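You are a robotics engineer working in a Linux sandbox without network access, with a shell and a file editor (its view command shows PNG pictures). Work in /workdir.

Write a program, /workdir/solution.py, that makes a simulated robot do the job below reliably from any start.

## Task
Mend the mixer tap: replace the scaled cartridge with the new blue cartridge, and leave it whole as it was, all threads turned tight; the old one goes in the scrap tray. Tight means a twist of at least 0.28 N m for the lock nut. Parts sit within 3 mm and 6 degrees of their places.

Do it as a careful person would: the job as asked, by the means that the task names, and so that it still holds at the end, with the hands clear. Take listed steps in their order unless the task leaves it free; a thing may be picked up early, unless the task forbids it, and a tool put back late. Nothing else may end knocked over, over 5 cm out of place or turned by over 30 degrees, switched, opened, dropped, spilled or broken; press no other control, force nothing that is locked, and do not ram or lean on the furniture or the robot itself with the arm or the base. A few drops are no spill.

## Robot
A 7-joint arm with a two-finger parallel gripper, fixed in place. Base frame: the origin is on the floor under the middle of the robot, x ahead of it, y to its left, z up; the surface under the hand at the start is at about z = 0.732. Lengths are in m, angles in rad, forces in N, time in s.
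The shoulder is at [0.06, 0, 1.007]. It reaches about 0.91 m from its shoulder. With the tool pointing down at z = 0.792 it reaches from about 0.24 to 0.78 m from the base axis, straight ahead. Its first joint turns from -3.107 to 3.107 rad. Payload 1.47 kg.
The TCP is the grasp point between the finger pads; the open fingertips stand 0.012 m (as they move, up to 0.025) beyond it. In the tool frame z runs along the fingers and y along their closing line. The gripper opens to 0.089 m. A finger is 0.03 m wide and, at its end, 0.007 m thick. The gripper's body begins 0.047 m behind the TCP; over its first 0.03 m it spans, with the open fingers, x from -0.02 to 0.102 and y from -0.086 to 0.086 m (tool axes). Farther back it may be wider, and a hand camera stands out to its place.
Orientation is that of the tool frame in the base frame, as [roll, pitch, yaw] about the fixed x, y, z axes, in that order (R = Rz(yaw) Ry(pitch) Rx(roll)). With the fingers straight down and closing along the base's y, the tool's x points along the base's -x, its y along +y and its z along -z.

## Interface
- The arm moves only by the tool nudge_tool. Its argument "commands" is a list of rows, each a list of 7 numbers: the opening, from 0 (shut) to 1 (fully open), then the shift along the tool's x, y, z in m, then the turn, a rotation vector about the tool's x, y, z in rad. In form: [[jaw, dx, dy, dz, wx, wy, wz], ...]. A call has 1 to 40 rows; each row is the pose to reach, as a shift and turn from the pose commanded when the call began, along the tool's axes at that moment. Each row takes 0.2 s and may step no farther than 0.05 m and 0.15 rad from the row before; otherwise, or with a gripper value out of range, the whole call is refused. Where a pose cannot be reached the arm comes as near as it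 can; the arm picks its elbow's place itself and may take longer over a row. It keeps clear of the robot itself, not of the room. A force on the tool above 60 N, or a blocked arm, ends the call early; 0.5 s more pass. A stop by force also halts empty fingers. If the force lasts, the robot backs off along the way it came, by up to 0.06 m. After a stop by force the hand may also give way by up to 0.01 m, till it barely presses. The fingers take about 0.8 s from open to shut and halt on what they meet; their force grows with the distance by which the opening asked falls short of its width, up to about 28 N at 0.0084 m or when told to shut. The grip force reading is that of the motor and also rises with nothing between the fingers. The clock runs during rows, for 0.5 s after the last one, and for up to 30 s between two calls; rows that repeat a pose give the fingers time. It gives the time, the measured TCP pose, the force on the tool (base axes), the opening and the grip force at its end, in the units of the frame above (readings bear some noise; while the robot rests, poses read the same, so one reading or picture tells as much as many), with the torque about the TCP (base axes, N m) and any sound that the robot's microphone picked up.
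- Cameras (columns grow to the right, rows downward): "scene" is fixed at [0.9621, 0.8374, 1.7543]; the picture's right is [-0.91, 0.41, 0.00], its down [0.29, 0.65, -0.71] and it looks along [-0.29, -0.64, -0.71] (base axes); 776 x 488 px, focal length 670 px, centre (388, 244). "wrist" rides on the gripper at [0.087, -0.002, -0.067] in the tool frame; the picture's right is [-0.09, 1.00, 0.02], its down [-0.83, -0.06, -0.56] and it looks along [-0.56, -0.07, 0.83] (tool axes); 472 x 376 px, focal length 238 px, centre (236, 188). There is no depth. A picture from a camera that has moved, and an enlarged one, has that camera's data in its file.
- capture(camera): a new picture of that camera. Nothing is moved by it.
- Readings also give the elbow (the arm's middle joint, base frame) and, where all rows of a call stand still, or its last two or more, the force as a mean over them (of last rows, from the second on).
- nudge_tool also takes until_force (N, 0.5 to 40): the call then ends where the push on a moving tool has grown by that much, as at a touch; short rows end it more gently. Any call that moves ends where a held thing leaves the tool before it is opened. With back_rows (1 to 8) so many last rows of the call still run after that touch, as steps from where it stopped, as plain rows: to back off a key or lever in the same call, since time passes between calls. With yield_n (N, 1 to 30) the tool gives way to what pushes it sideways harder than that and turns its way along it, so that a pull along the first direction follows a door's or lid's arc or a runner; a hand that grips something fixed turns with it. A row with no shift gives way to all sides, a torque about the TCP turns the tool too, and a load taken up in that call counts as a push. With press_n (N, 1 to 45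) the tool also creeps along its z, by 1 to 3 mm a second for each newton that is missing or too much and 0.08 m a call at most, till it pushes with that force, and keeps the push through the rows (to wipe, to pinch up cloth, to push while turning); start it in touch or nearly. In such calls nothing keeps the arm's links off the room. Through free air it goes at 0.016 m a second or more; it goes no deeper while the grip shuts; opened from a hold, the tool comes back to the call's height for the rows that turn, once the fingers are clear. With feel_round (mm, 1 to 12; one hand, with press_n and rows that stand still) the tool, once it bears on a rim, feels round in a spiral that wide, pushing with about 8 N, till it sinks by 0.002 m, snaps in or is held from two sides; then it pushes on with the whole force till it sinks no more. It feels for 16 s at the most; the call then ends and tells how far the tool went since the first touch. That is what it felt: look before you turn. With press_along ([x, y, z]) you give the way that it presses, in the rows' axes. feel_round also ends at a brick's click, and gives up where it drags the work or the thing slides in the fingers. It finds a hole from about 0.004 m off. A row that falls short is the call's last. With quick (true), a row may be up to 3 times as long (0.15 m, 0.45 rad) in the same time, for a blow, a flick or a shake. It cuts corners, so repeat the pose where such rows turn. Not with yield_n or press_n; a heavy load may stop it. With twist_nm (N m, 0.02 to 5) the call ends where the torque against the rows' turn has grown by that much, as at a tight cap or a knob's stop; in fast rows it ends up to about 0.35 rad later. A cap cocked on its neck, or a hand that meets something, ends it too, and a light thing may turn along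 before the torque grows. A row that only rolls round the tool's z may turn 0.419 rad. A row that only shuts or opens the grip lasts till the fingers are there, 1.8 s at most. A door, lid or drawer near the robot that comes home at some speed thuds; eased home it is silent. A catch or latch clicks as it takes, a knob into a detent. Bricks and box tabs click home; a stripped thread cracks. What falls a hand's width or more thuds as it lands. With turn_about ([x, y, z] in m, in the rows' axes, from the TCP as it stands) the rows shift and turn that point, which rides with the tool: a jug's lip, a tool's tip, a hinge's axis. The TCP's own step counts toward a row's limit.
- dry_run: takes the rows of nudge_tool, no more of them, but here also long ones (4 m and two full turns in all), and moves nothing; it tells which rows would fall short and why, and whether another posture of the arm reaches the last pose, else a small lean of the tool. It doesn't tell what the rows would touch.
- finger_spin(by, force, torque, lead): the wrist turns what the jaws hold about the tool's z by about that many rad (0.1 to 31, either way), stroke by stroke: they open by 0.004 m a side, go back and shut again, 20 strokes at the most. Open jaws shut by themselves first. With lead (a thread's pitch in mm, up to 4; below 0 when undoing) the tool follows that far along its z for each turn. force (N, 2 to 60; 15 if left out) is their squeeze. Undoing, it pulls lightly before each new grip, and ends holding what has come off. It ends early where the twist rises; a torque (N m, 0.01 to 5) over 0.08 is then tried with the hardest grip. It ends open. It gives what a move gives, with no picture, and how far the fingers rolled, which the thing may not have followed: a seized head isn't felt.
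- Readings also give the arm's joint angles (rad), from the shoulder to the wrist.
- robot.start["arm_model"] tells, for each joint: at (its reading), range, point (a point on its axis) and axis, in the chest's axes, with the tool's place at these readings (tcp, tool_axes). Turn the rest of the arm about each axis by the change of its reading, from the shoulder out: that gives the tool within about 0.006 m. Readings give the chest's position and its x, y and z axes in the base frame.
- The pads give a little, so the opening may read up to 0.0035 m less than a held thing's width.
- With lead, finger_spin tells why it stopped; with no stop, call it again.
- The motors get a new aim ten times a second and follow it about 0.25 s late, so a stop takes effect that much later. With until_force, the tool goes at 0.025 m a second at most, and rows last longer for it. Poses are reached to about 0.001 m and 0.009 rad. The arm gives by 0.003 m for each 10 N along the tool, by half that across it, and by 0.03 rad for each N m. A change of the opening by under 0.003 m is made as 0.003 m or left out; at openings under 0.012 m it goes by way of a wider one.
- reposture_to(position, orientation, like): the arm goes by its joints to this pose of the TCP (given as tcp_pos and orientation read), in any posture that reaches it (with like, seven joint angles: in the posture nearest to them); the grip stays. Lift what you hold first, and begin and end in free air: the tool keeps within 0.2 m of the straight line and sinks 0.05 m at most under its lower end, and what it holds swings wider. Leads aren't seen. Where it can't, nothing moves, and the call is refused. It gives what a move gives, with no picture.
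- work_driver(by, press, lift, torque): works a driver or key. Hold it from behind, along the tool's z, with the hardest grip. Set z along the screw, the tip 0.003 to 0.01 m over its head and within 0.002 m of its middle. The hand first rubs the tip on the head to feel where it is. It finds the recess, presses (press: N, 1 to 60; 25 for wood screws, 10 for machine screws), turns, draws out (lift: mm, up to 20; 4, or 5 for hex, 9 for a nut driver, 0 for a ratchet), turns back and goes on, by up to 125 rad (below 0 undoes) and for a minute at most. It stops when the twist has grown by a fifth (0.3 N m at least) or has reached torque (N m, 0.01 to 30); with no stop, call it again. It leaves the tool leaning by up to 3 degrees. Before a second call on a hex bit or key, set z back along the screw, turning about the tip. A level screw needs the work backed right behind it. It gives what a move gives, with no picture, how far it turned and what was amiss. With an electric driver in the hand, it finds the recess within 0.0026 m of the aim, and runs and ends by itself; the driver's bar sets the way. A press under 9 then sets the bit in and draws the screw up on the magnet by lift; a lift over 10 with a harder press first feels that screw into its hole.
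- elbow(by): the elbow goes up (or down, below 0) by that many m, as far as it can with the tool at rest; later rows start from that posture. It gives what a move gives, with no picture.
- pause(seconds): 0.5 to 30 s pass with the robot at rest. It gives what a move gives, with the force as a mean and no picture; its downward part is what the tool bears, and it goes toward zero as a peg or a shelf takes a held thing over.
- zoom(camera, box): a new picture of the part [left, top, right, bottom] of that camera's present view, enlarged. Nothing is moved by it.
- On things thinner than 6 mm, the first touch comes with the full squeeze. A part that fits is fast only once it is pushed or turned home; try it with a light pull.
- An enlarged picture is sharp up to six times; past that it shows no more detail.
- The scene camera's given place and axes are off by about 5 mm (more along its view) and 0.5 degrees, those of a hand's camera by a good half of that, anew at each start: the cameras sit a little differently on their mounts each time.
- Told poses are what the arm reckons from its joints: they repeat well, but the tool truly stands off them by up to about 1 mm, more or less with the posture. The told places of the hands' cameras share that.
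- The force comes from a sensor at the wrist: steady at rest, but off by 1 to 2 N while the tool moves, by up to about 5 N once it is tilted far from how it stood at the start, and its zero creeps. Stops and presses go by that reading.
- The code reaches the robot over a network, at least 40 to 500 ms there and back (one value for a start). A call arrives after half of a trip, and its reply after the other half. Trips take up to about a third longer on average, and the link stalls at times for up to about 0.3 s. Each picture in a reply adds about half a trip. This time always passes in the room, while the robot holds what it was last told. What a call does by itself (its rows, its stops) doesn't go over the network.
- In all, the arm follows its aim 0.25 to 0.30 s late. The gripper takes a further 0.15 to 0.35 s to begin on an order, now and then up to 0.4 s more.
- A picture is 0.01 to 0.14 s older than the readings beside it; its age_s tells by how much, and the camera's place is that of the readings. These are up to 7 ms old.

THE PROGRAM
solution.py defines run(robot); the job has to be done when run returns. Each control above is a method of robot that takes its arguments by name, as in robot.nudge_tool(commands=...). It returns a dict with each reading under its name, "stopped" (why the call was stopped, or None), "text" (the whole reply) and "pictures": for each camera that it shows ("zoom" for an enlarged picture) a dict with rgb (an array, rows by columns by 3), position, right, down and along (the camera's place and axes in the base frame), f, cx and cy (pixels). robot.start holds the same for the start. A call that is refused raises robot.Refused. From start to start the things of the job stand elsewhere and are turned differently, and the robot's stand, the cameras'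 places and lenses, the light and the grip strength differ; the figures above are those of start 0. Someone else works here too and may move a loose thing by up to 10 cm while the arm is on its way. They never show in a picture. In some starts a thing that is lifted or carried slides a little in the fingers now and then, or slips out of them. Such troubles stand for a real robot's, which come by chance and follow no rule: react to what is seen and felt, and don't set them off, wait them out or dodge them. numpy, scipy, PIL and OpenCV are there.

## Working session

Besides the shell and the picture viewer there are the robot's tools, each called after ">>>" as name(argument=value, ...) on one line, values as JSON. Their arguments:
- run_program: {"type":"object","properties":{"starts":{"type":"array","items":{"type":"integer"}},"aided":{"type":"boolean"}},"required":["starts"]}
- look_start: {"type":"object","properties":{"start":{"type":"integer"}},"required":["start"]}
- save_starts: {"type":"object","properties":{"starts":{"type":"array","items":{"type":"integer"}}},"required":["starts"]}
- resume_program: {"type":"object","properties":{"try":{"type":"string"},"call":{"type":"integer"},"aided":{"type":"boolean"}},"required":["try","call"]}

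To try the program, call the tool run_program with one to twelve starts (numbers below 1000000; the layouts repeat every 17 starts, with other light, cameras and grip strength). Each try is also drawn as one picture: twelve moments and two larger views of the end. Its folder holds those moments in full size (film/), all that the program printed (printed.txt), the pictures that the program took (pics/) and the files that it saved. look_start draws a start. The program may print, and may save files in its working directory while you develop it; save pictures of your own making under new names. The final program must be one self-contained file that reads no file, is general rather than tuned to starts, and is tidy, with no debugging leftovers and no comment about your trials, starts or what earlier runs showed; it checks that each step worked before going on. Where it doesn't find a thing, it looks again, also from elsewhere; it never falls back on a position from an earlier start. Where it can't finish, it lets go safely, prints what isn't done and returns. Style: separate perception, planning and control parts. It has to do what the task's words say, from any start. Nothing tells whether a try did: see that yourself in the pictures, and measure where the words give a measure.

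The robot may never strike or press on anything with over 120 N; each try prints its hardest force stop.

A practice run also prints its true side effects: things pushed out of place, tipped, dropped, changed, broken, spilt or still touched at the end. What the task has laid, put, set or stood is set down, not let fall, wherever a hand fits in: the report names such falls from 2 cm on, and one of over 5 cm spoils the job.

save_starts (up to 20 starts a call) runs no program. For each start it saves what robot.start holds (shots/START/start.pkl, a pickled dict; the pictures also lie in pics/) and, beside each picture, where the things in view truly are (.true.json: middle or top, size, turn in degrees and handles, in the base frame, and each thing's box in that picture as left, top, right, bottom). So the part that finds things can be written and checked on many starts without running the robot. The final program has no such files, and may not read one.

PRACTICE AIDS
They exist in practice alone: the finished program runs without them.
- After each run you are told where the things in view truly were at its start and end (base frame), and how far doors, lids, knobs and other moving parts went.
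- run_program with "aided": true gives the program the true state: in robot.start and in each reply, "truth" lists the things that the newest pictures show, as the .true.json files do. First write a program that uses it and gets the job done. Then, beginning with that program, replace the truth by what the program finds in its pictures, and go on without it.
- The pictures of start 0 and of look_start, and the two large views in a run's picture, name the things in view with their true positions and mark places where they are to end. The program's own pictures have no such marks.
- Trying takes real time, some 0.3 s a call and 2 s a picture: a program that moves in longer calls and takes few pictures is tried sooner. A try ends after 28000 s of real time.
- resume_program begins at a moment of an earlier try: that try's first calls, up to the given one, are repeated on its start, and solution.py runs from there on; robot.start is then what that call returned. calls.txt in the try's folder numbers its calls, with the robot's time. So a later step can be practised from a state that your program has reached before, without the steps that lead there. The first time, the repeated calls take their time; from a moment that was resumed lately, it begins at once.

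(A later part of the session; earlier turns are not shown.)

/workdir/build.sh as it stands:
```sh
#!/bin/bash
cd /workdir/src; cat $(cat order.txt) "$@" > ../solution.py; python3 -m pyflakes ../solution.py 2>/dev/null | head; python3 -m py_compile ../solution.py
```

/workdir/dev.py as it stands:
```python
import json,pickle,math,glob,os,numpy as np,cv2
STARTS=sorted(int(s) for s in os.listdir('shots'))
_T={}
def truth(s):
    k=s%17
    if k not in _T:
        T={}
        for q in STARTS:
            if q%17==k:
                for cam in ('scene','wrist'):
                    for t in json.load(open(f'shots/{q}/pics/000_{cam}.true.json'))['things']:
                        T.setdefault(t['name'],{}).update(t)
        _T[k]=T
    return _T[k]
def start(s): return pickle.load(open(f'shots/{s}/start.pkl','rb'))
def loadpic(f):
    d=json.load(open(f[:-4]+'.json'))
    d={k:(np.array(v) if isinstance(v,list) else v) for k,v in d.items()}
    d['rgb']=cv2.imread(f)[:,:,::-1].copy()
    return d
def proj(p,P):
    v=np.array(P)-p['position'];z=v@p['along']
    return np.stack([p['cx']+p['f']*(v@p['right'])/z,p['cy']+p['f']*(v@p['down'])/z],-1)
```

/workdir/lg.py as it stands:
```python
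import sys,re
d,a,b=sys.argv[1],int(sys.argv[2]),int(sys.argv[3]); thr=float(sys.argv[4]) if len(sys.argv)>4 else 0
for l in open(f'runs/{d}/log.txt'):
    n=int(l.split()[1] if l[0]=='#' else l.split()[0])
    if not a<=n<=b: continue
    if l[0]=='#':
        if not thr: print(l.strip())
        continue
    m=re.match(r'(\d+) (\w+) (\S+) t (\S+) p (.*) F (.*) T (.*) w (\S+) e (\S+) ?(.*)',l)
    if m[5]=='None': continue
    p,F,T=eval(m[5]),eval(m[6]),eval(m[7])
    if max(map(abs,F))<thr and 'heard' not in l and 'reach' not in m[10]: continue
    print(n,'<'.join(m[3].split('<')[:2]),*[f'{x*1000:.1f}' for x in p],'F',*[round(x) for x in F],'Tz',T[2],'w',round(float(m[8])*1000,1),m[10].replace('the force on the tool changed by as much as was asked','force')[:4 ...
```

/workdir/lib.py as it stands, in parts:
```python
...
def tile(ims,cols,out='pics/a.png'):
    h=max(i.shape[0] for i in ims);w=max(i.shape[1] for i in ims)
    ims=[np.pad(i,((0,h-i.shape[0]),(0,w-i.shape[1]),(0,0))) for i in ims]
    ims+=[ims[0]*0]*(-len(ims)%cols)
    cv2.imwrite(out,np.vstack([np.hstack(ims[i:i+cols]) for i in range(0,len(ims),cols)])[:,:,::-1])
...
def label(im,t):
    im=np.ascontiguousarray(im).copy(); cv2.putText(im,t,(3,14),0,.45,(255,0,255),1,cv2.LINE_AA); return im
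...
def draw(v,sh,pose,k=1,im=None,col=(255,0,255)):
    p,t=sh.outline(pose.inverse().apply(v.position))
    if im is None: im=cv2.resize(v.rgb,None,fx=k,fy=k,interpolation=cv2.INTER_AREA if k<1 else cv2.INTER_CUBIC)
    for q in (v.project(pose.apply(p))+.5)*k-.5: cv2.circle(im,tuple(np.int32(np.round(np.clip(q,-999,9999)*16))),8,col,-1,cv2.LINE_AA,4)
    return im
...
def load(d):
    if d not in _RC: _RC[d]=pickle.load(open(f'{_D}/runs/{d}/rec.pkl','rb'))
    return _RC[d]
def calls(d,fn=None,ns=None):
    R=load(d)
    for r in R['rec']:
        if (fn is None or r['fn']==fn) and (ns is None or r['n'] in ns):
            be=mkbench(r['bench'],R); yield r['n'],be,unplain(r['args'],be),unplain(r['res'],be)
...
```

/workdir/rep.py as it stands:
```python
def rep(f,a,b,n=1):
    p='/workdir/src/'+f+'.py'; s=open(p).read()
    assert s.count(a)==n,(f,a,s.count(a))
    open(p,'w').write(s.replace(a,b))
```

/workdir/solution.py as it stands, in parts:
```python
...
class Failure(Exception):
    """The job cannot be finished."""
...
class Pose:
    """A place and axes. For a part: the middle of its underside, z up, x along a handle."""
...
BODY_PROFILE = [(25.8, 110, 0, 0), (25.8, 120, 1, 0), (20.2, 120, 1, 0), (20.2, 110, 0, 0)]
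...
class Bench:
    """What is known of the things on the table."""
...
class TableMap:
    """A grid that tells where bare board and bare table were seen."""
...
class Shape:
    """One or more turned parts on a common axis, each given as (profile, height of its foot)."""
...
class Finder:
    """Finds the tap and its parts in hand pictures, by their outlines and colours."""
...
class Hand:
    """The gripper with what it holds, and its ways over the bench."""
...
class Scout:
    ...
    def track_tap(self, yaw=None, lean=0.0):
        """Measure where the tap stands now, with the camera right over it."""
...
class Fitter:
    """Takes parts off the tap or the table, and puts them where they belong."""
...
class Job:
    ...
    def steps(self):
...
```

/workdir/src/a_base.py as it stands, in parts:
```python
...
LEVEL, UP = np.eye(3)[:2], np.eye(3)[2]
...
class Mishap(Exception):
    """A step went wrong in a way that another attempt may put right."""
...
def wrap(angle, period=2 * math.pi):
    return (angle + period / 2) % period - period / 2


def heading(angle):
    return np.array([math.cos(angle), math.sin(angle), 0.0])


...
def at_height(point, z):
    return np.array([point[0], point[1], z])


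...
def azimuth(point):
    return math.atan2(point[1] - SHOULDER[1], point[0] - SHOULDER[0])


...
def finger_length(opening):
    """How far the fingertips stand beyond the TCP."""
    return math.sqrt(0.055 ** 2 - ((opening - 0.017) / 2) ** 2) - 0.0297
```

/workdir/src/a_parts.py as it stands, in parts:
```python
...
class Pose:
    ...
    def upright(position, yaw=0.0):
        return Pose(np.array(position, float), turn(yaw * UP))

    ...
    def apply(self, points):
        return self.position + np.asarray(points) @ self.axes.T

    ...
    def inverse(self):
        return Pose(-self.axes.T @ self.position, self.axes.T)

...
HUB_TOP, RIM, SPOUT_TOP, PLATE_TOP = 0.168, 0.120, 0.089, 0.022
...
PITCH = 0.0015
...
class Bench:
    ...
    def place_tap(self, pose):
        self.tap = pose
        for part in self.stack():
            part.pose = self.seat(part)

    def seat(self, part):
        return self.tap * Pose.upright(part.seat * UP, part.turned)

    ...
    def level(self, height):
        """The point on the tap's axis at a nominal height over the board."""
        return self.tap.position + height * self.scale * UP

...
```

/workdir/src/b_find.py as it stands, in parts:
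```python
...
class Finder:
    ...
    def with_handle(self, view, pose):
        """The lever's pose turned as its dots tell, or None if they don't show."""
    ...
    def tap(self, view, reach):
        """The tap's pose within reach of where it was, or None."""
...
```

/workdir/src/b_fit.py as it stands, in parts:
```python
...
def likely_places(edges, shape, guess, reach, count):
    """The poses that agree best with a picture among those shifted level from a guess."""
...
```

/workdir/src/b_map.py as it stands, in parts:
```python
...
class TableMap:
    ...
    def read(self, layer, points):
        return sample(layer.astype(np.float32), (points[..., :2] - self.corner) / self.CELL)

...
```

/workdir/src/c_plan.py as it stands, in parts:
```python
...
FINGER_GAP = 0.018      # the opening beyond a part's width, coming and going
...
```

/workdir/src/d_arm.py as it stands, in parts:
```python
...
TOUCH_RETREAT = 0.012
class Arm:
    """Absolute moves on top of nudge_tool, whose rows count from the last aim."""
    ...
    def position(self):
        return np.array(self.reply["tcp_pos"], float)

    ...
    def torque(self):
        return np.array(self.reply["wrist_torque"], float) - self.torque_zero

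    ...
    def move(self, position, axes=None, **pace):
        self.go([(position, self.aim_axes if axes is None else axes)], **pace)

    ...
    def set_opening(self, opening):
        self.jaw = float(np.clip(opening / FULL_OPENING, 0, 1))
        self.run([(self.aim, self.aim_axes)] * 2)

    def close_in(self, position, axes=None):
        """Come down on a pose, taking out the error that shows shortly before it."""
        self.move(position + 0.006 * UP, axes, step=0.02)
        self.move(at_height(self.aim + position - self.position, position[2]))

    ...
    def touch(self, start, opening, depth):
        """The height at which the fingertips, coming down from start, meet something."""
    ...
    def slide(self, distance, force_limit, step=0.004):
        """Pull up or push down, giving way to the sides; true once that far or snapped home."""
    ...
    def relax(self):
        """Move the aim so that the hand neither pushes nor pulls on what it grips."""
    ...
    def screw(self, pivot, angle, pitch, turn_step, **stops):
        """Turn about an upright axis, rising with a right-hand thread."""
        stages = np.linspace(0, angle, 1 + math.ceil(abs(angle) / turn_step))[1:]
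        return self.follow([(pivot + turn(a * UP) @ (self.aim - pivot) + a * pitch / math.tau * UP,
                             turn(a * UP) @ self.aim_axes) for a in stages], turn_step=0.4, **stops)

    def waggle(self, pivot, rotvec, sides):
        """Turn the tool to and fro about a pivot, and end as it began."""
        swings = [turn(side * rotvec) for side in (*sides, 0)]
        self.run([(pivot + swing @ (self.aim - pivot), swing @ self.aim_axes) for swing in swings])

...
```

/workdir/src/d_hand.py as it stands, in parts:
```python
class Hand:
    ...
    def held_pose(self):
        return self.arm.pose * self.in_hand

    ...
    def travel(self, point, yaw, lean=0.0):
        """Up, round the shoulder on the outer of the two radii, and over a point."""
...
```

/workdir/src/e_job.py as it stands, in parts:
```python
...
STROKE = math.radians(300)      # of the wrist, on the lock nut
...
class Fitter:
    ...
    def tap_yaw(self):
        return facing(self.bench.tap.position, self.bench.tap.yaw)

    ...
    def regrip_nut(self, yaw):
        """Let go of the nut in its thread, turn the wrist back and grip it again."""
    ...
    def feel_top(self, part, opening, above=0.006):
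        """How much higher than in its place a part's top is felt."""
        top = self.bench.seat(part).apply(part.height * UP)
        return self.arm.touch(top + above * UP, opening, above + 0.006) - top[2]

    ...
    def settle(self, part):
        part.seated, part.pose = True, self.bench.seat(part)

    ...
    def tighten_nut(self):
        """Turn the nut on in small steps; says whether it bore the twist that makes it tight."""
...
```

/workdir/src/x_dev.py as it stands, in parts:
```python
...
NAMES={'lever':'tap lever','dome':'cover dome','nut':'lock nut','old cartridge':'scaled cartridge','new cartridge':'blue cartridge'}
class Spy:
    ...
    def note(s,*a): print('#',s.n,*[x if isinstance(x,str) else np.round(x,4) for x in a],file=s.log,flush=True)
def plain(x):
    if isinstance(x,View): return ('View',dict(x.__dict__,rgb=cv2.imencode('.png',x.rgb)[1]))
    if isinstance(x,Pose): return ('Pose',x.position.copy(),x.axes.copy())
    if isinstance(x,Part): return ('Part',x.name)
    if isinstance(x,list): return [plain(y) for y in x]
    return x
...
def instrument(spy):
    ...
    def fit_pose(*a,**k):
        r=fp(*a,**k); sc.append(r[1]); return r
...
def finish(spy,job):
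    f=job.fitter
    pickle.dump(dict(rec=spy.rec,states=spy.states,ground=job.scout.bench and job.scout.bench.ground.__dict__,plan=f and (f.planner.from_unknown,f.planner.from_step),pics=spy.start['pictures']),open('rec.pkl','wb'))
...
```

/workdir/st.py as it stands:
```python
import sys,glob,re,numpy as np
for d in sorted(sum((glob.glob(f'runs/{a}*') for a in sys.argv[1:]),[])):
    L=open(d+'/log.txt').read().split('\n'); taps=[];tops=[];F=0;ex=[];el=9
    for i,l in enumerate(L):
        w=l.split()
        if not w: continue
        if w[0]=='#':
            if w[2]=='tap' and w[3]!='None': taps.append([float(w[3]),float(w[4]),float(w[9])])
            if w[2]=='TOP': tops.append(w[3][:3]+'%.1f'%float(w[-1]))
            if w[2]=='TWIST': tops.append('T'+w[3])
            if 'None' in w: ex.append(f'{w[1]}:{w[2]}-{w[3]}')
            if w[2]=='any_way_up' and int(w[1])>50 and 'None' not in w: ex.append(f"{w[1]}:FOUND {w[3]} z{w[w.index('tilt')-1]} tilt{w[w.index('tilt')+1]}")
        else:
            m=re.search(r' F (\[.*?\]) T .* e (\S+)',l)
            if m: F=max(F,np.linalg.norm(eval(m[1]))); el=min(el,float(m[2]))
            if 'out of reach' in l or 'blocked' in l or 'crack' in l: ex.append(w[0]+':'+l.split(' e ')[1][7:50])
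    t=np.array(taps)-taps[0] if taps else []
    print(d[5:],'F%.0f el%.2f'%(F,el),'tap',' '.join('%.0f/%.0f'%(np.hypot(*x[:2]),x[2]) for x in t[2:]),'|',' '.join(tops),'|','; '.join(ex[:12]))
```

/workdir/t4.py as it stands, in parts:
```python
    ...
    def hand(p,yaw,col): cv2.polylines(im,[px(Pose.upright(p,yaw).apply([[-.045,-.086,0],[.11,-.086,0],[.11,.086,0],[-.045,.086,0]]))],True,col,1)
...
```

```bash
cd /workdir && cat > mkres.py <<'EOF'
# usage: mkres.py RUN[:step|@n][:nsteps] ...  -> solution.py that resumes (chooses the state by tcp position)
import sys,pickle,zlib,base64,subprocess
subprocess.run(['./build.sh','x_dev.py'])
out=[]
for a in sys.argv[1:]:
    d,s,k=(a.split(':')+['9'])[:3]
    R=pickle.load(open(f'runs/{d}/rec.pkl','rb'))
    st=next(x for x in R['states'] if (x['n']==int(s[1:]) if s[0]=='@' else x['step']==int(s)))
    out.append(dict(st=st,ground=R['ground'],plan=R['plan'],k=int(k),shape=R['pics']['wrist']))
    out[-1]['shape']['rgb']=out[-1]['shape']['rgb']*0
    print(d,'call',st['n'])
blob=base64.b64encode(zlib.compress(pickle.dumps(out))).decode()
open('solution.py','a').write('''
BLOB=%r
def run(robot):
    import zlib,base64
    S=min(pickle.loads(zlib.decompress(base64.b64decode(BLOB))),key=lambda s:np.linalg.norm(s['st']['arm']['aim']-robot.start.get('tcp_pos',0)) if 0 else 0) if 0 else None
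    rep=robot.pause(seconds=0.5)
    S=min(pickle.loads(zlib.decompress(base64.b64decode(BLOB))),key=lambda s:np.linalg.norm(s['st']['arm']['aim']-rep['tcp_pos']))
    st=S['st']; spy=Spy(robot); spy.start=dict(rep,pictures=dict(wrist=S['shape'],scene=S['shape'])); spy.n=st['n']+1; instrument(spy); spy.step=st['step']-1
    job=Job(spy); job.arm.__dict__.update(st['arm']); sc=job.scout
    sc.eyes.mount_error=st['mount']; sc.eyes.mount_position,sc.eyes.mount_axes=st['mount0']
    P=lambda x:None if x is None else Pose(x[1],x[2])
    g=TableMap.__new__(TableMap); g.__dict__.update(S['ground']); b=st['bench']
    be=sc.bench=Bench(P(b.get('home',b['tap'])),b['scale'],g); be.tray=b['tray']; be.tap=P(b['tap'])
    for p,(pose,se,a,t) in zip(be.parts,b['parts']): p.pose,p.seated,p.astray,p.turned=P(pose),se,a,t
    sc.hand,sc.finder=Hand(job.arm,be),Finder(be)
    sc.hand.held=st['held'] and next(p for p in be.parts if p.name==st['held'][1]); sc.hand.in_hand=P(st['in_hand'])
    keep=be.new.pose; be.new.pose=keep or be.tap; job.fitter=Fitter(sc); be.new.pose=keep
    job.fitter.planner.from_unknown,job.fitter.planner.from_step=S['plan']
    job.get_ready=lambda:0; steps=job.steps(); first=[steps[st['step']:st['step']+S['k']]]
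    job.steps=lambda:first.pop() if first else steps
    if S['k']<9:
        tr=job.fitter.transfer; left=[S['k']]
        def transfer(*a):
            tr(*a); left[0]-=1
            if not left[0]: sc.track_tap(); raise Failure('test over')
        job.fitter.transfer=transfer
    try:
        if 'prelude' in globals(): prelude(job,spy)
        job.run()
    except Exception: print(traceback.format_exc()[-700:])
    finally: finish(spy,job)
'''%blob)
EOF
for r in 031_start0 032_start301 032_start310 032_start305; do python3 lg.py $r 0 900 | grep -E 'screw<tight' | awk '{printf "%s/%s ", $9,$11}'; echo; done
cat > u3.py <<'EOF'
from lib import *
ims=[]
for d,ns in (('032_start309',range(515,530)),('032_start311',range(533,548))):
  for n,be,a,res in calls(d,'tap',ns):
    stack = [(BODY_PROFILE, 0.0)] + [(part.profile, part.seat) for part in be.stack()]
    ims.append(label(draw(a[0],Shape(stack,be.scale),res or be.tap),f'{d} {n} {res is not None}'))
tile(ims,3)
EOF
OMP_NUM_THREADS=1 python3 u3.py; grep -h ' tap ' runs/032_start309/log.txt | tail -4;  grep -h ' tap ' runs/032_start311/log.txt | tail -4; for r in runs/03[12]*; do grep -h ' tap ' $r/log.txt | tail -2 | head -1 | awk '{printf "%s/%s ",$(NF-1),$NF}'; done
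```

```text
0/0.47 
-1/0.34 -2/0.39 -1/0.74 
0/0.01 0/0.14 0/0.28 0/0.24 0/0.2 0/0.11 0/0.1 0/0.27 0/0.44 0/0.4 0/0.33 0/0.23 0/0.46 0/0.47 0/0.17 0/0.09 0/0.19 0/0.36 0/0.45 0/0.4 0/0.4 0/0.46 0/0.47 0/0.27 2/0.51 
0/0.42 0/0.55 
# 517 tap  None sc 29 0 
# 520 tap  None sc 16 0 
# 522 tap  592.4 122.6 737.9 tilt 0.0 yaw 83.9 sc 51 12 
# 549 tap  592.2 122.5 737.9 tilt 0.0 yaw 84.3 sc 57 73 
# 535 tap  None sc 23 0 
# 538 tap  None sc 13 0 
# 541 tap  624.5 349.7 745.0 tilt 0.0 yaw 103.6 sc 41 16 
# 586 tap  624.7 349.9 745.0 tilt 0.0 yaw 103.8 sc 51 56 
49/17 49/23 53/20 45/24 51/28 52/22 49/21 54/23 46/32 50/23 42/40 53/29 57/17 47/20 51/12 49/28 41/16 
```

View /workdir/pics/a.png

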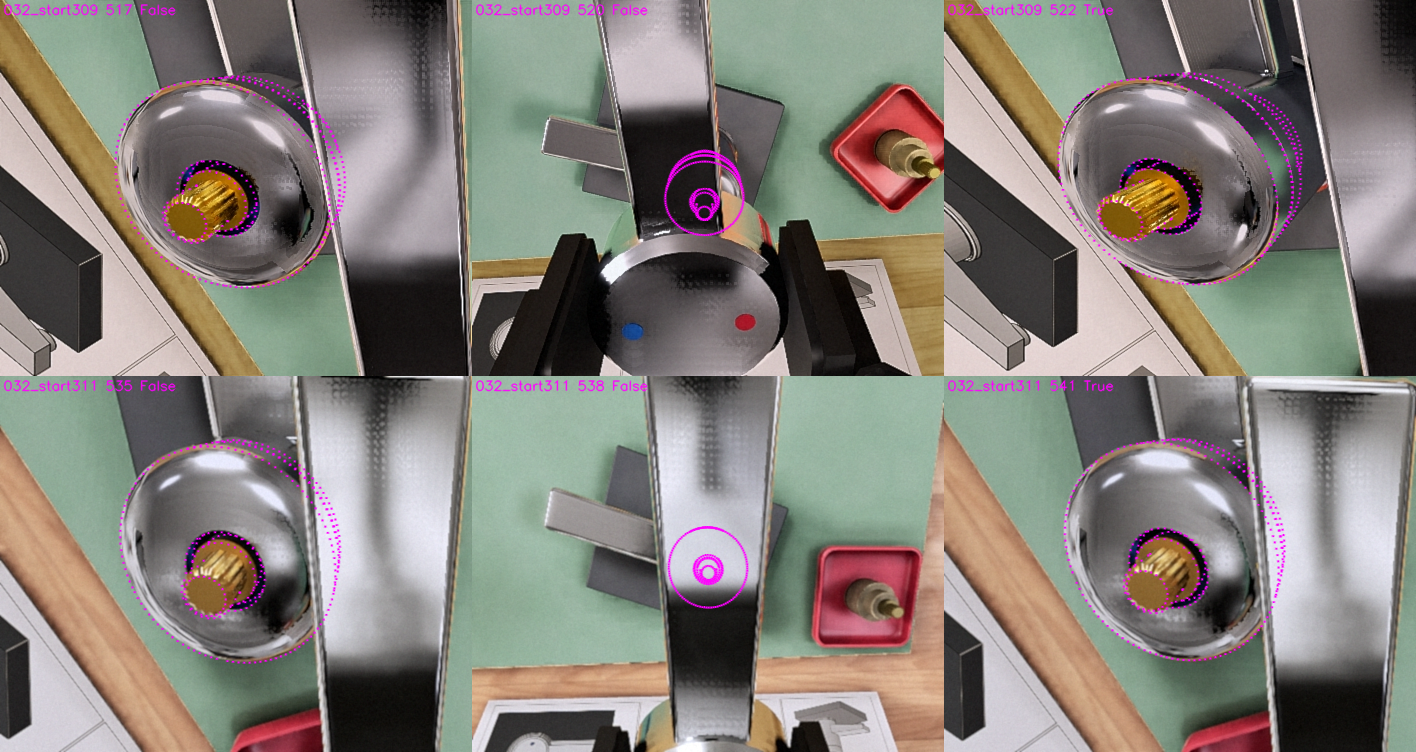

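```bash
cd /workdir && cat > e.py <<'EOF'
from rep import rep
rep('b_find','''        axis, score = max((fit_pose([edges], shape, guess, freedoms)
                           for guess, _ in likely_places(edges, shape, bench.tap, reach, 2)),
''','''        guesses = [bench.tap] + [pose for pose, _ in likely_places(edges, shape, bench.tap, reach, 2)]
        axis, score = max((fit_pose([edges], shape, guess, freedoms) for guess in guesses),
''')
rep('b_find','if score > 0.25 else pose','if score > 0.41 else pose')
rep('e_scout','aside = 0.05 * (hand.held','aside = 0.06 * (hand.held')
rep('a_parts','''        self.tap, self.scale, self.ground, self.tray = tap, scale, ground, None
''','''        self.tap, self.scale, self.ground, self.tray = tap, scale, ground, None
        self.first_yaw = tap.yaw
''')
rep('x_dev','return dict(tap=plain(b.tap),','return dict(home=plain(Pose.upright(b.tap.position,b.first_yaw)),tap=plain(b.tap),')
rep('d_arm','spare = 0.0005 * (force_limit + 2 + way * load)','spare = 0.0005 * (1.1 * force_limit + 0.5 + way * load)')
rep('e_job','''            elif stuck % 2 or part is self.bench.lever:
                arm.waggle(arm.aim - 0.05 * UP, 0.025 * arm.aim_axes[:, 0], (1, 1, -1, -1) * 9)
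            else:
                side = -side
                arm.waggle(arm.aim, 0.12 * side * UP, (1, 1, 0, -1, -1, 0) * 2)
''','''            elif stuck % 3 < 2 or part is self.bench.lever:
                arm.waggle(arm.aim - 0.05 * UP, 0.025 * arm.aim_axes[:, 0], (1, 1, -1, -1) * 9)
            else:
                side = -side
                arm.waggle(arm.aim, 0.12 * side * UP, (1, 1, 0, -1, -1, 0) * 2)
''')
rep('e_job','''    def feel_top(self, part, opening, above=0.006):
        """How much higher than in its place a part's top is felt."""
        top = self.bench.seat(part).apply(part.height * UP)
        return self.arm.touch(top + above * UP, opening, above + 0.006) - top[2]

    def press_home(self, part, opening, force):
        """Press on a part's top with the fingertips; gives how high it then stands."""
        arm = self.arm
        above = part.pose.position[2] - self.bench.seat(part).position[2] + 0.008
        high = self.feel_top(part, opening, above)
        arm.move(arm.aim - TOUCH_RETREAT * UP)
        arm.slide(-high - 0.004, force, step=0.003)
        arm.move(at_height(self.bench.tap.position, arm.position[2] + 0.008), step=0.008)
        return self.feel_top(part, opening, max(high, 0) + 0.004)
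''','''    def feel_top(self, part, above, aside=0.0, opening=0.0):
        """How much higher than in its place a part's top is felt, so far aside of its axis."""
        arm = self.arm
        top = self.bench.seat(part).apply(part.height * UP) + aside * heading(arm.yaw)
        arm.move(at_height(top, arm.aim[2]))
        return arm.touch(top + above * UP, opening, above + 0.006) - top[2]

    def press_home(self, part, force, aside=0.0):
        """Press on a part's top with the shut fingers; gives how high it then stands."""
        arm = self.arm
        above = part.pose.position[2] - self.bench.seat(part).position[2] + 0.008
        high = self.feel_top(part, above, aside)
        start = arm.aim
        arm.move(start - TOUCH_RETREAT * UP)
        arm.slide(-high - 0.004, force, step=0.003)
        arm.move(at_height(start, arm.position[2] + 0.008), step=0.008)
        return self.feel_top(part, max(high, 0) + 0.004, aside)
''')
rep('e_job','self.press_home(part, 0.0, force)','self.press_home(part, force)')
rep('e_job','self.feel_top(nut, 0.031 * bench.scale, 0.009)','self.feel_top(nut, 0.009, opening=0.031 * bench.scale)')
rep('e_job','''            arm.relax()
            for _ in range(14):''','''            arm.relax()
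            arm.slide(-0.002, 9)    # so that the tap does not turn along on the board
            for _ in range(14):''')
rep('e_job','''        openings = (0.017, 0.021, 0.017) if part is bench.dome else (0.0, 0.0)
        high = self.feel_top(part, openings[1]) if arm.snaps > snaps else math.inf
        for opening in openings:
            if arm.snaps == snaps:
                high = self.press_home(part, opening, 42)
''','''        aside = BESIDE_STEM if part is bench.dome else 0.0
        high = self.feel_top(part, 0.006, aside) if arm.snaps > snaps else math.inf
        for side in (1, -1, 1):
            if arm.snaps == snaps:
                high = self.press_home(part, 42, side * aside)
''')
rep('e_job','''        if part is bench.lever:
            pose = self.scout.finder.with_handle(self.scout.track_tap(), bench.seat(part))
''','''        view = self.scout.track_tap()
        if part is bench.lever:
            pose = self.scout.finder.with_handle(view, bench.seat(part))
''')
rep('e_job','''ATTEMPTS = 8
''','''BESIDE_STEM = 0.0245            # from the tap's axis to shut fingers that press on the dome
ATTEMPTS = 8
''')
EOF
python3 e.py && python3 mkres.py 032_start301:3:1 032_start310:3:3 032_start311:6:1
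```

```text
032_start301 call 187
032_start310 call 170
032_start311 call 347
```

>>> resume_program(try="032_start301", call=187)

```text
start 301: the program ran to its end; ended at 473 s after 89 calls; force stops 0; side effects: none; picture: runs/033_start301/film.png
truly, at the start (base frame, m): blue cartridge middle [0.046, 0.688, 0.791], turned 46.0 degrees; cover dome middle [0.274, 0.573, 0.878], turned -121.0 degrees; tap lever middle [0.244, 0.591, 0.904], turned -121.0 degrees; scrap tray top [0.459, 0.425, 0.753], turned 70.0 degrees; mixer tap leaflet middle [0.13, 0.394, 0.872], turned 145.0 degrees; mixer tap middle [0.246, 0.59, 0.808], turned -121.0 degrees
truly, at the end (base frame, m): blue cartridge middle [0.046, 0.689, 0.791], turned 46.0 degrees; lock nut middle [-0.065, 0.612, 0.749], turned -81.0 degrees; cover dome middle [0.354, 0.481, 0.76], turned -99.0 degrees; tap lever middle [0.42, 0.595, 0.762], turned -146.0 degrees; scaled cartridge middle [0.459, 0.425, 0.795], turned 142.0 degrees; scrap tray top [0.459, 0.425, 0.753], turned 70.0 degrees; mixer tap middle [0.249, 0.589, 0.808], turned -121.0 degrees; green work board middle [0.288, 0.604, 0.744], turned 147.0 degrees; mixer tap leaflet middle [0.13, 0.394, 0.872], turned 145.0 degrees; scrap tray middle [0.459, 0.425, 0.76], turned 70.0 degrees
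Stopped: test over. Not done: put the old cartridge in the tray.
```

>>> resume_program(try="032_start310", call=170)

```text
start 310: the program ran to its end; ended at 814 s after 265 calls; force stops 0; side effects: none; picture: runs/034_start310/film.png
truly, at the start (base frame, m): blue cartridge middle [0.291, 0.612, 0.785], turned 106.0 degrees; cover dome middle [0.446, 0.447, 0.864], turned -147.0 degrees; tap lever middle [0.429, 0.473, 0.887], turned -147.0 degrees; scrap tray top [0.545, 0.249, 0.751], turned -84.0 degrees; scrap tray middle [0.545, 0.249, 0.757], turned -84.0 degrees; mixer tap leaflet middle [0.206, 0.385, 0.87], turned 124.0 degrees; face cloth middle [0.653, -0.064, 0.756], its own corners [[0.607, -0.097, 0.74], [0.569, 0.002, 0.756], [0.603, 0.049, 0.766], [0.671, -0.193, 0.74]], 29% lying open; mixer tap middle [0.43, 0.472, 0.8], turned -147.0 degrees
truly, at the end (base frame, m): blue cartridge middle [0.455, 0.452, 0.852], turned 152.0 degrees; lock nut middle [0.455, 0.452, 0.858], turned -67.0 degrees; cover dome middle [0.449, 0.33, 0.757], turned -140.0 degrees; tap lever middle [0.601, 0.388, 0.759], turned 39.0 degrees; scaled cartridge middle [0.542, 0.248, 0.789], turned 117.0 degrees; scrap tray top [0.545, 0.25, 0.751], turned -84.0 degrees; mixer tap middle [0.441, 0.478, 0.8], turned -152.0 degrees; green work board middle [0.472, 0.467, 0.742], turned 124.0 degrees; scrap tray middle [0.545, 0.25, 0.757], turned -84.0 degrees; mixer tap leaflet middle [0.206, 0.385, 0.87], turned 124.0 degrees
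Stopped: test over. Not done: screw the lock nut tight.
```

>>> resume_program(try="032_start311", call=347)

```text
start 311: the program ran to its end; ended at 669 s after 70 calls; force stops 0; side effects: none; picture: runs/035_start311/film.png
truly, at the start (base frame, m): blue cartridge middle [0.448, 0.565, 0.786], turned 48.0 degrees; cover dome middle [0.622, 0.349, 0.873], turned -167.0 degrees; tap lever middle [0.614, 0.383, 0.899], turned -167.0 degrees; scrap tray top [0.67, 0.197, 0.748], turned -58.0 degrees; mixer tap leaflet middle [0.403, 0.24, 0.866], turned 122.0 degrees
truly, at the end (base frame, m): blue cartridge middle [0.624, 0.349, 0.86], turned 96.0 degrees; cover dome middle [0.623, 0.349, 0.873], turned -167.0 degrees; tap lever middle [0.483, 0.445, 0.757], turned 27.0 degrees; scaled cartridge middle [0.671, 0.198, 0.79], turned 108.0 degrees; scrap tray top [0.671, 0.197, 0.748], turned -58.0 degrees; mixer tap middle [0.616, 0.381, 0.803], turned -166.0 degrees; mixer tap leaflet middle [0.403, 0.24, 0.866], turned 122.0 degrees; scrap tray middle [0.671, 0.197, 0.755], turned -58.0 degrees; green work board middle [0.616, 0.399, 0.739], turned 123.0 degrees
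Stopped: test over. Not done: push on the dome.
```

```bash
cd /workdir && sed -i "s/for x in t\[2:\]/for x in t[1:]/" st.py && python3 st.py 033 034 035; cat > sl.sh <<'EOF'
#!/bin/bash
# sl.sh RUN pattern
python3 lg.py $1 ${3:-0} ${4:-9999} | grep -E "$2" | awk '/^#/{print "\n"$0; next}{printf "%s %s %s F%s,%s,%s T%s | ", $1,substr($2,1,2),$5,$7,$8,$9,$11}'; echo
EOF
chmod +x sl.sh; ./sl.sh $(basename runs/033*) 'waggle|regrip_l';  ./sl.sh $(basename runs/034*) 'waggle|regrip_l|<tighten'; ./sl.sh $(basename runs/035*) 'slide<p|TOP'
```

```text
033_start301 F10 el1.22 tap 2/0 |  | 
034_start310 F45 el1.12 tap 9/3 9/2 9/-5 | new8.4 new8.5 new8.5 new0.2 T0.55 nut0.6 | 
035_start311 F38 el1.13 tap 1/0 0/0 | dom1.0 dom-0.3 | 
200 wa 899.8 F-1,-1,-1 T0.01 | 203 wa 902.4 F0,-1,0 T-0.01 | 206 wa 904.6 F1,0,-2 T0.01 | 209 wa 907.2 F-1,0,-1 T0.01 | 212 wa 910.3 F0,-1,-1 T-0.01 | 216 wa 913.7 F1,1,-2 T-0.01 | 220 wa 916.9 F0,-3,-1 T0.01 | 223 wa 919.4 F-1,0,-1 T-0.02 | 226 wa 922.2 F0,0,-2 T-0.02 | 229 wa 924.4 F0,0,-1 T0.03 | 232 wa 926.7 F0,-2,-1 T0.0 | 235 wa 929.3 F0,-2,-1 T0.0 | 239 wa 932.6 F0,-1,-1 T0.0 | 242 wa 935.3 F-1,0,-1 T-0.02 | 245 wa 937.3 F0,-1,-1 T-0.01 | 248 wa 940.1 F0,0,-2 T-0.01 | 
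184 wa 886.6 F0,0,0 T-0.02 | 188 wa 889.6 F0,0,0 T0.0 | 191 wa 891.9 F0,0,0 T0.01 | 194 wa 894.4 F0,-2,0 T0.03 | 197 wa 897.6 F1,0,0 T0.01 | 201 wa 901.5 F1,0,0 T0.0 | 205 wa 904.7 F0,0,0 T0.0 | 209 wa 907.9 F0,0,-1 T0.03 | 213 wa 910.9 F0,0,0 T-0.01 | 217 wa 914.1 F0,0,0 T0.0 | 220 wa 916.7 F0,0,0 T0.01 | 224 wa 919.8 F0,0,0 T0.03 | 227 wa 922.2 F0,0,0 T0.02 | 409 re 889.9 F1,0,0 T0.01 | 414 sl 883.3 F-2,-2,6 T-0.03 | 415 sl 883.3 F0,1,8 T-0.02 | 416 sl 883.2 F-1,-1,10 T0.04 | 417 sc 883.2 F-1,0,10 T0.14 | 418 sc 882.8 F-1,0,10 T0.08 | 419 sc 882.7 F0,0,9 T0.04 | 420 sc 882.4 F1,0,8 T0.11 | 421 sc 882.2 F0,0,9 T0.23 | 422 sc 881.8 F1,0,8 T0.41 | 423 sc 881.6 F2,0,7 T0.56 | 
373 sl 889.4 F-2,-1,4 T0.01 | 374 sl 889.3 F-2,0,7 T0.0 | 375 sl 889.2 F-1,0,10 T0.01 | 376 sl 889.2 F-1,-1,13 T0.02 | 377 sl 889.1 F-2,-2,17 T0.01 | 378 sl 889.1 F-2,-1,20 T0.01 | 379 sl 889.1 F0,0,20 T0.0 | 380 sl 888.9 F-1,-1,23 T0.0 | 
# 391 TOP dome 0.9684
393 sl 909.6 F-2,-1,3 T-0.03 | 394 sl 909.5 F0,0,6 T0.0 | 395 sl 909.4 F-1,0,9 T0.0 | 396 sl 909.3 F-2,0,13 T-0.03 | 397 sl 909.2 F0,0,16 T0.0 | 398 sl 909.1 F-2,-1,20 T-0.03 | 399 sl 909.0 F-1,0,21 T0.0 | 400 sl 908.6 F0,0,25 T0.0 | 401 sl 908.5 F-2,0,28 T0.0 | 402 sl 908.5 F-1,0,32 T0.01 | 403 sl 908.1 F-1,-1,35 T0.04 | 404 sl 907.9 F-1,-1,38 T-0.01 | 
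# 411 TOP dome -0.3316
```

```bash
cd /workdir && cat > sp.py <<'EOF'
import sys,glob,re,numpy as np
for d in sorted(glob.glob('runs/0*')):
    try: L=open(d+'/log.txt').read().split('\n')
    except: continue
    t0=None;p0=None;path=0
    for l in L:
        m=re.match(r'(\d+) (\w+) (\S+) t (\S+) p (\[.*?\]) F',l)
        if not m: continue
        t,p=float(m[4]),np.array(eval(m[5]))
        if m[3].startswith('set_opening<grip'): t0=t;path=0;g=p
        elif p0 is not None: path+=np.linalg.norm(p-p0)
        p0=p
        if 'left the tool' in l and t0 and 'press' not in m[3] and 'push' not in m[3][:20]: print(d[5:],m[1],m[3][:40],'dt %.1f path %.3f'%(t-t0,path),np.round(p-g,3))
EOF
python3 sp.py; for r in runs/03[12]*; do python3 lg.py $(basename $r) 0 900 | grep -E 'screw<(screw_on|unscrew)' | awk '{v=$11<0?-$11:$11; printf "%d ", v*100}'; echo; done
```

```text
024_start200 141 unscrew_nut dt 10.5 path 0.069 [ 0.001 -0.     0.068]
024_start202 285 sweep<travel<carry<screw_on_nut dt 6.5 path 0.206 [-0.008  0.036  0.17 ]
024_start205 141 sweep<travel<carry<set_down dt 14.6 path 0.208 [-0.116  0.078  0.066]
031_start0 163 close_in<bring<set_down<park dt 31.4 path 0.371 [-0.096  0.193 -0.023]
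031_start200 164 close_in<bring<set_down<park dt 26.8 path 0.410 [-0.196  0.043 -0.082]
031_start200 279 sweep<travel<track_tap<enter dt 7.0 path 0.257 [ 0.114 -0.025  0.139]
032_start309 279 rise<take<transfer dt 4.9 path 0.102 [ 0.    -0.     0.102]
4 5 2 2 3 0 3 1 0 2 2 1 2 1 1 39 
1 1 1 0 2 3 0 1 1 2 3 2 2 3 17 
1 0 2 1 0 1 1 0 1 1 1 0 3 4 1 0 1 3 4 4 26 
1 2 3 2 1 2 2 2 1 2 3 2 3 3 2 28 
1 1 2 0 2 1 1 0 1 1 0 2 2 3 0 1 35 
4 4 4 0 4 4 2 0 3 3 4 0 5 4 5 5 4 5 9 34 
2 0 4 1 2 1 3 3 1 2 1 1 1 1 1 1 1 0 0 1 1 1 1 36 
2 2 2 1 3 3 2 3 3 2 3 2 1 1 1 4 3 3 2 3 0 3 4 37 
1 4 3 1 3 4 1 3 0 3 1 3 1 1 17 
3 2 0 1 0 2 1 0 1 3 2 2 3 2 2 34 
0 2 3 3 3 0 0 2 1 3 0 1 2 1 3 1 0 0 2 0 24 
3 3 2 3 2 3 1 3 3 2 2 0 2 3 3 1 3 0 3 5 33 
4 0 1 3 1 4 2 0 1 2 1 2 3 0 2 14 
2 1 1 1 4 4 2 1 0 3 4 4 3 3 3 39 
1 3 3 0 1 3 1 3 0 1 1 1 2 1 2 1 0 1 22 
1 1 0 0 1 3 1 0 2 2 3 3 4 3 2 7 0 
0 2 2 1 2 0 2 0 3 2 1 1 6 4 5 5 4 3 37 
```

View /workdir/runs/032_start309/film.png

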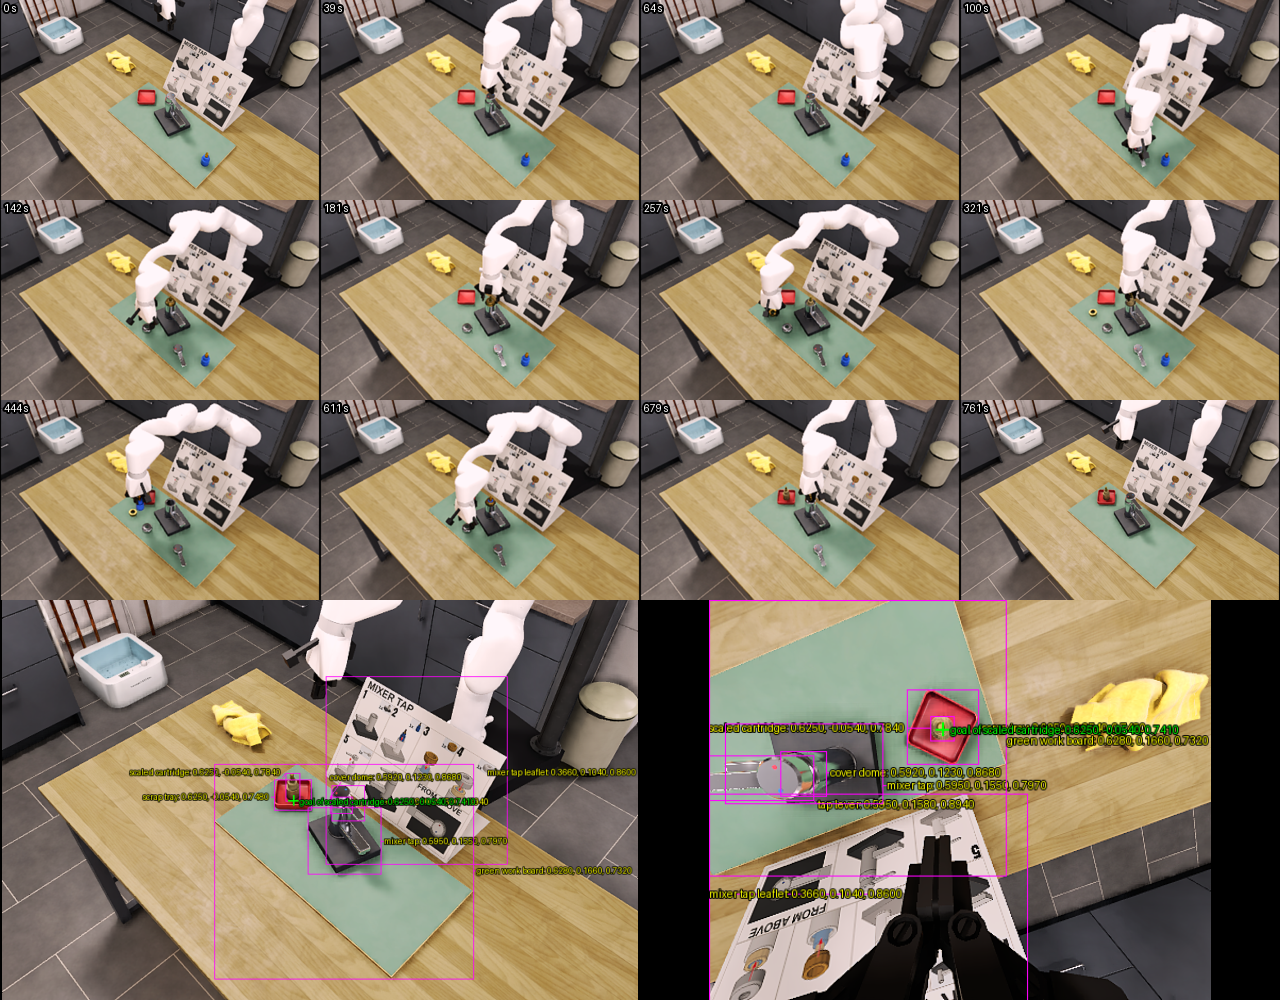

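```bash
cd /workdir && cat > e.py <<'EOF'
from rep import rep
rep('e_job','''        arm, axis = self.arm, self.bench.tap.position
        for _ in range(9):
            if arm.slide(0.004, 3.5):
                return
            arm.relax()
            if arm.yaw > azimuth(axis):
                self.regrip_nut(azimuth(axis) - STROKE / 2)
            arm.screw(axis, 0.4, PITCH, 0.05)
            arm.screw(axis, azimuth(axis) + STROKE / 2 - arm.yaw, PITCH, 0.3)
            arm.relax()
        raise Mishap("the lock nut did not come off")
''','''        arm, axis, loose = self.arm, self.bench.tap.position, False
        for _ in range(10):
            if arm.slide(0.004, 3.5):
                return
            arm.relax()
            if arm.yaw > azimuth(axis):
                self.regrip_nut(azimuth(axis) - STROKE / 2)
            if not loose:
                self.loosen_nut()
            loose = not arm.screw(axis, azimuth(axis) + STROKE / 2 - arm.yaw, PITCH, 0.25, twist_nm=0.25)
            arm.relax()
        raise Mishap("the lock nut did not come off")

    def loosen_nut(self):
        """Break the nut loose, bearing down so that the tap does not turn along on the board."""
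        arm, axis = self.arm, self.bench.tap.position
        for force in (7, 16, 24):
            arm.slide(-0.0015, force)
            arm.screw(axis, 0.35, PITCH, 0.05)
            if abs(arm.torque[2]) < 0.2:
                return arm.relax()
            arm.screw(axis, -0.25, PITCH, 0.05)
        raise Mishap("the lock nut did not come loose")
''')
rep('e_job','''        for stroke in range(7):
            if stroke:
                self.regrip_nut(azimuth(axis) + STROKE / 2)
            if arm.screw(axis, -STROKE, PITCH, 0.25 if stroke < 2 else 0.08, twist_nm=0.25):
                break
        tight = self.tighten_nut()
''','''        for stroke in range(7):
            if stroke:
                self.regrip_nut(azimuth(axis) + STROKE / 2)
            home = arm.screw(axis, -STROKE, PITCH, 0.25 if stroke < 2 else 0.08, twist_nm=0.22)
            tight = home and self.tighten_nut()
            if tight:
                break
''')
rep('e_job','''    # Setting a part down
''','''    def square_tap(self):
        """Where the work has turned the bare tap on the board, turn it back by its body."""
        arm, bench = self.arm, self.bench
        self.scout.track_tap()
        back = wrap(bench.first_yaw - bench.tap.yaw)
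        if abs(back) < 0.2:
            return
        width = bench.dome.grip_width
        self.hand.travel(bench.tap.position, self.tap_yaw() - back / 2)
        arm.set_opening(width + FINGER_GAP)
        arm.close_in(bench.level(RIM - 0.018) + finger_length(width) * UP)
        arm.set_opening(0)
        arm.screw(bench.tap.position, back, 0.0, 0.03)
        arm.set_opening(width + FINGER_GAP)
        bench.place_tap(Pose.upright(bench.tap.position, bench.first_yaw))
        self.scout.track_tap()

    # Setting a part down
''')
rep('e_job','''            raise Mishap("the lock nut did not tighten")
        self.settle(nut)
''','''            raise Mishap("the lock nut did not tighten")
        self.settle(nut)
        with suppress(Mishap):
            self.square_tap()
''')
EOF
python3 e.py
cat > src/x_drop.py <<'EOF'

DROP_P=0.85
def inject(spy,job):
    rng=np.random.default_rng(int(abs(spy.start['pictures']['scene']['rgb'].sum()))%100000+SEED)
    S=dict(left=None,n=0,step=None)
    run0=Arm.run; grip0=Hand.grip
    def grip(self,part):
        grip0(self,part)
        if sys._getframe(1).f_code.co_name!='take': return
        if S['step']!=spy.step: S['step']=spy.step; S['n']=0
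        S['n']+=1
        S['left']=rng.uniform(0.02,0.40) if S['n']<=NDROP and rng.random()<DROP_P else None
    Hand.grip=grip
    def run(self,poses,**stops):
        names=[]; f=sys._getframe(1)
        while f: names.append(f.f_code.co_name); f=f.f_back
        if self.gripping and S['left'] is not None and not stops and not {'slide','relax','screw','waggle'}&set(names):
            here=self.aim
            for k,(p,_) in enumerate(poses):
                S['left']-=np.linalg.norm(p-here); here=p
                if S['left']<0:
                    S['left']=None; part=job.scout.hand.held; poses=poses[:k+2]; w=(self.opening+0.012)/0.089
                    rows=[[self.jaw if i<k-1 else w,*(self.aim_axes.T@(p-self.aim)),*Rotation.from_matrix(self.aim_axes.T@a).as_rotvec()] for i,(p,a) in enumerate(poses+poses[-1:]*3)]
                    self.reply=self.robot.nudge_tool(commands=np.array(rows[:40]).tolist())
                    self.aim,self.aim_axes=poses[-1]
                    spy.capture(camera='scene'); spy.capture(camera='wrist'); t=spy.truth.get(NAMES[part.name]); T=job.scout.bench.tap.inverse()
                    spy.note('DROP',part.name,(T.apply(job.scout.hand.held_pose.position)*1000).round(),'->',(T.apply(t['centre'])*1000).round() if t and t['n']>=spy.n-1 else 'unseen','tilt',str(t and t['tilt']))
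                    return run0(self,[(self.aim+0.03*UP,self.aim_axes)]*3)
        return run0(self,poses,**stops)
    Arm.run=run
SEED,NDROP=0,2
def run(robot):
    spy=Spy(robot); instrument(spy); job=Job(spy); inject(spy,job)
    global print
    p0=print
    def print(*a,**k):
        if 'slipped' not in str(a) or k: p0(*a,**k)
    try: job.run()
    except Exception: print(traceback.format_exc()[-700:])
    finally: finish(spy,job)
EOF
./build.sh x_dev.py x_drop.py
```

```text
(no output)
```

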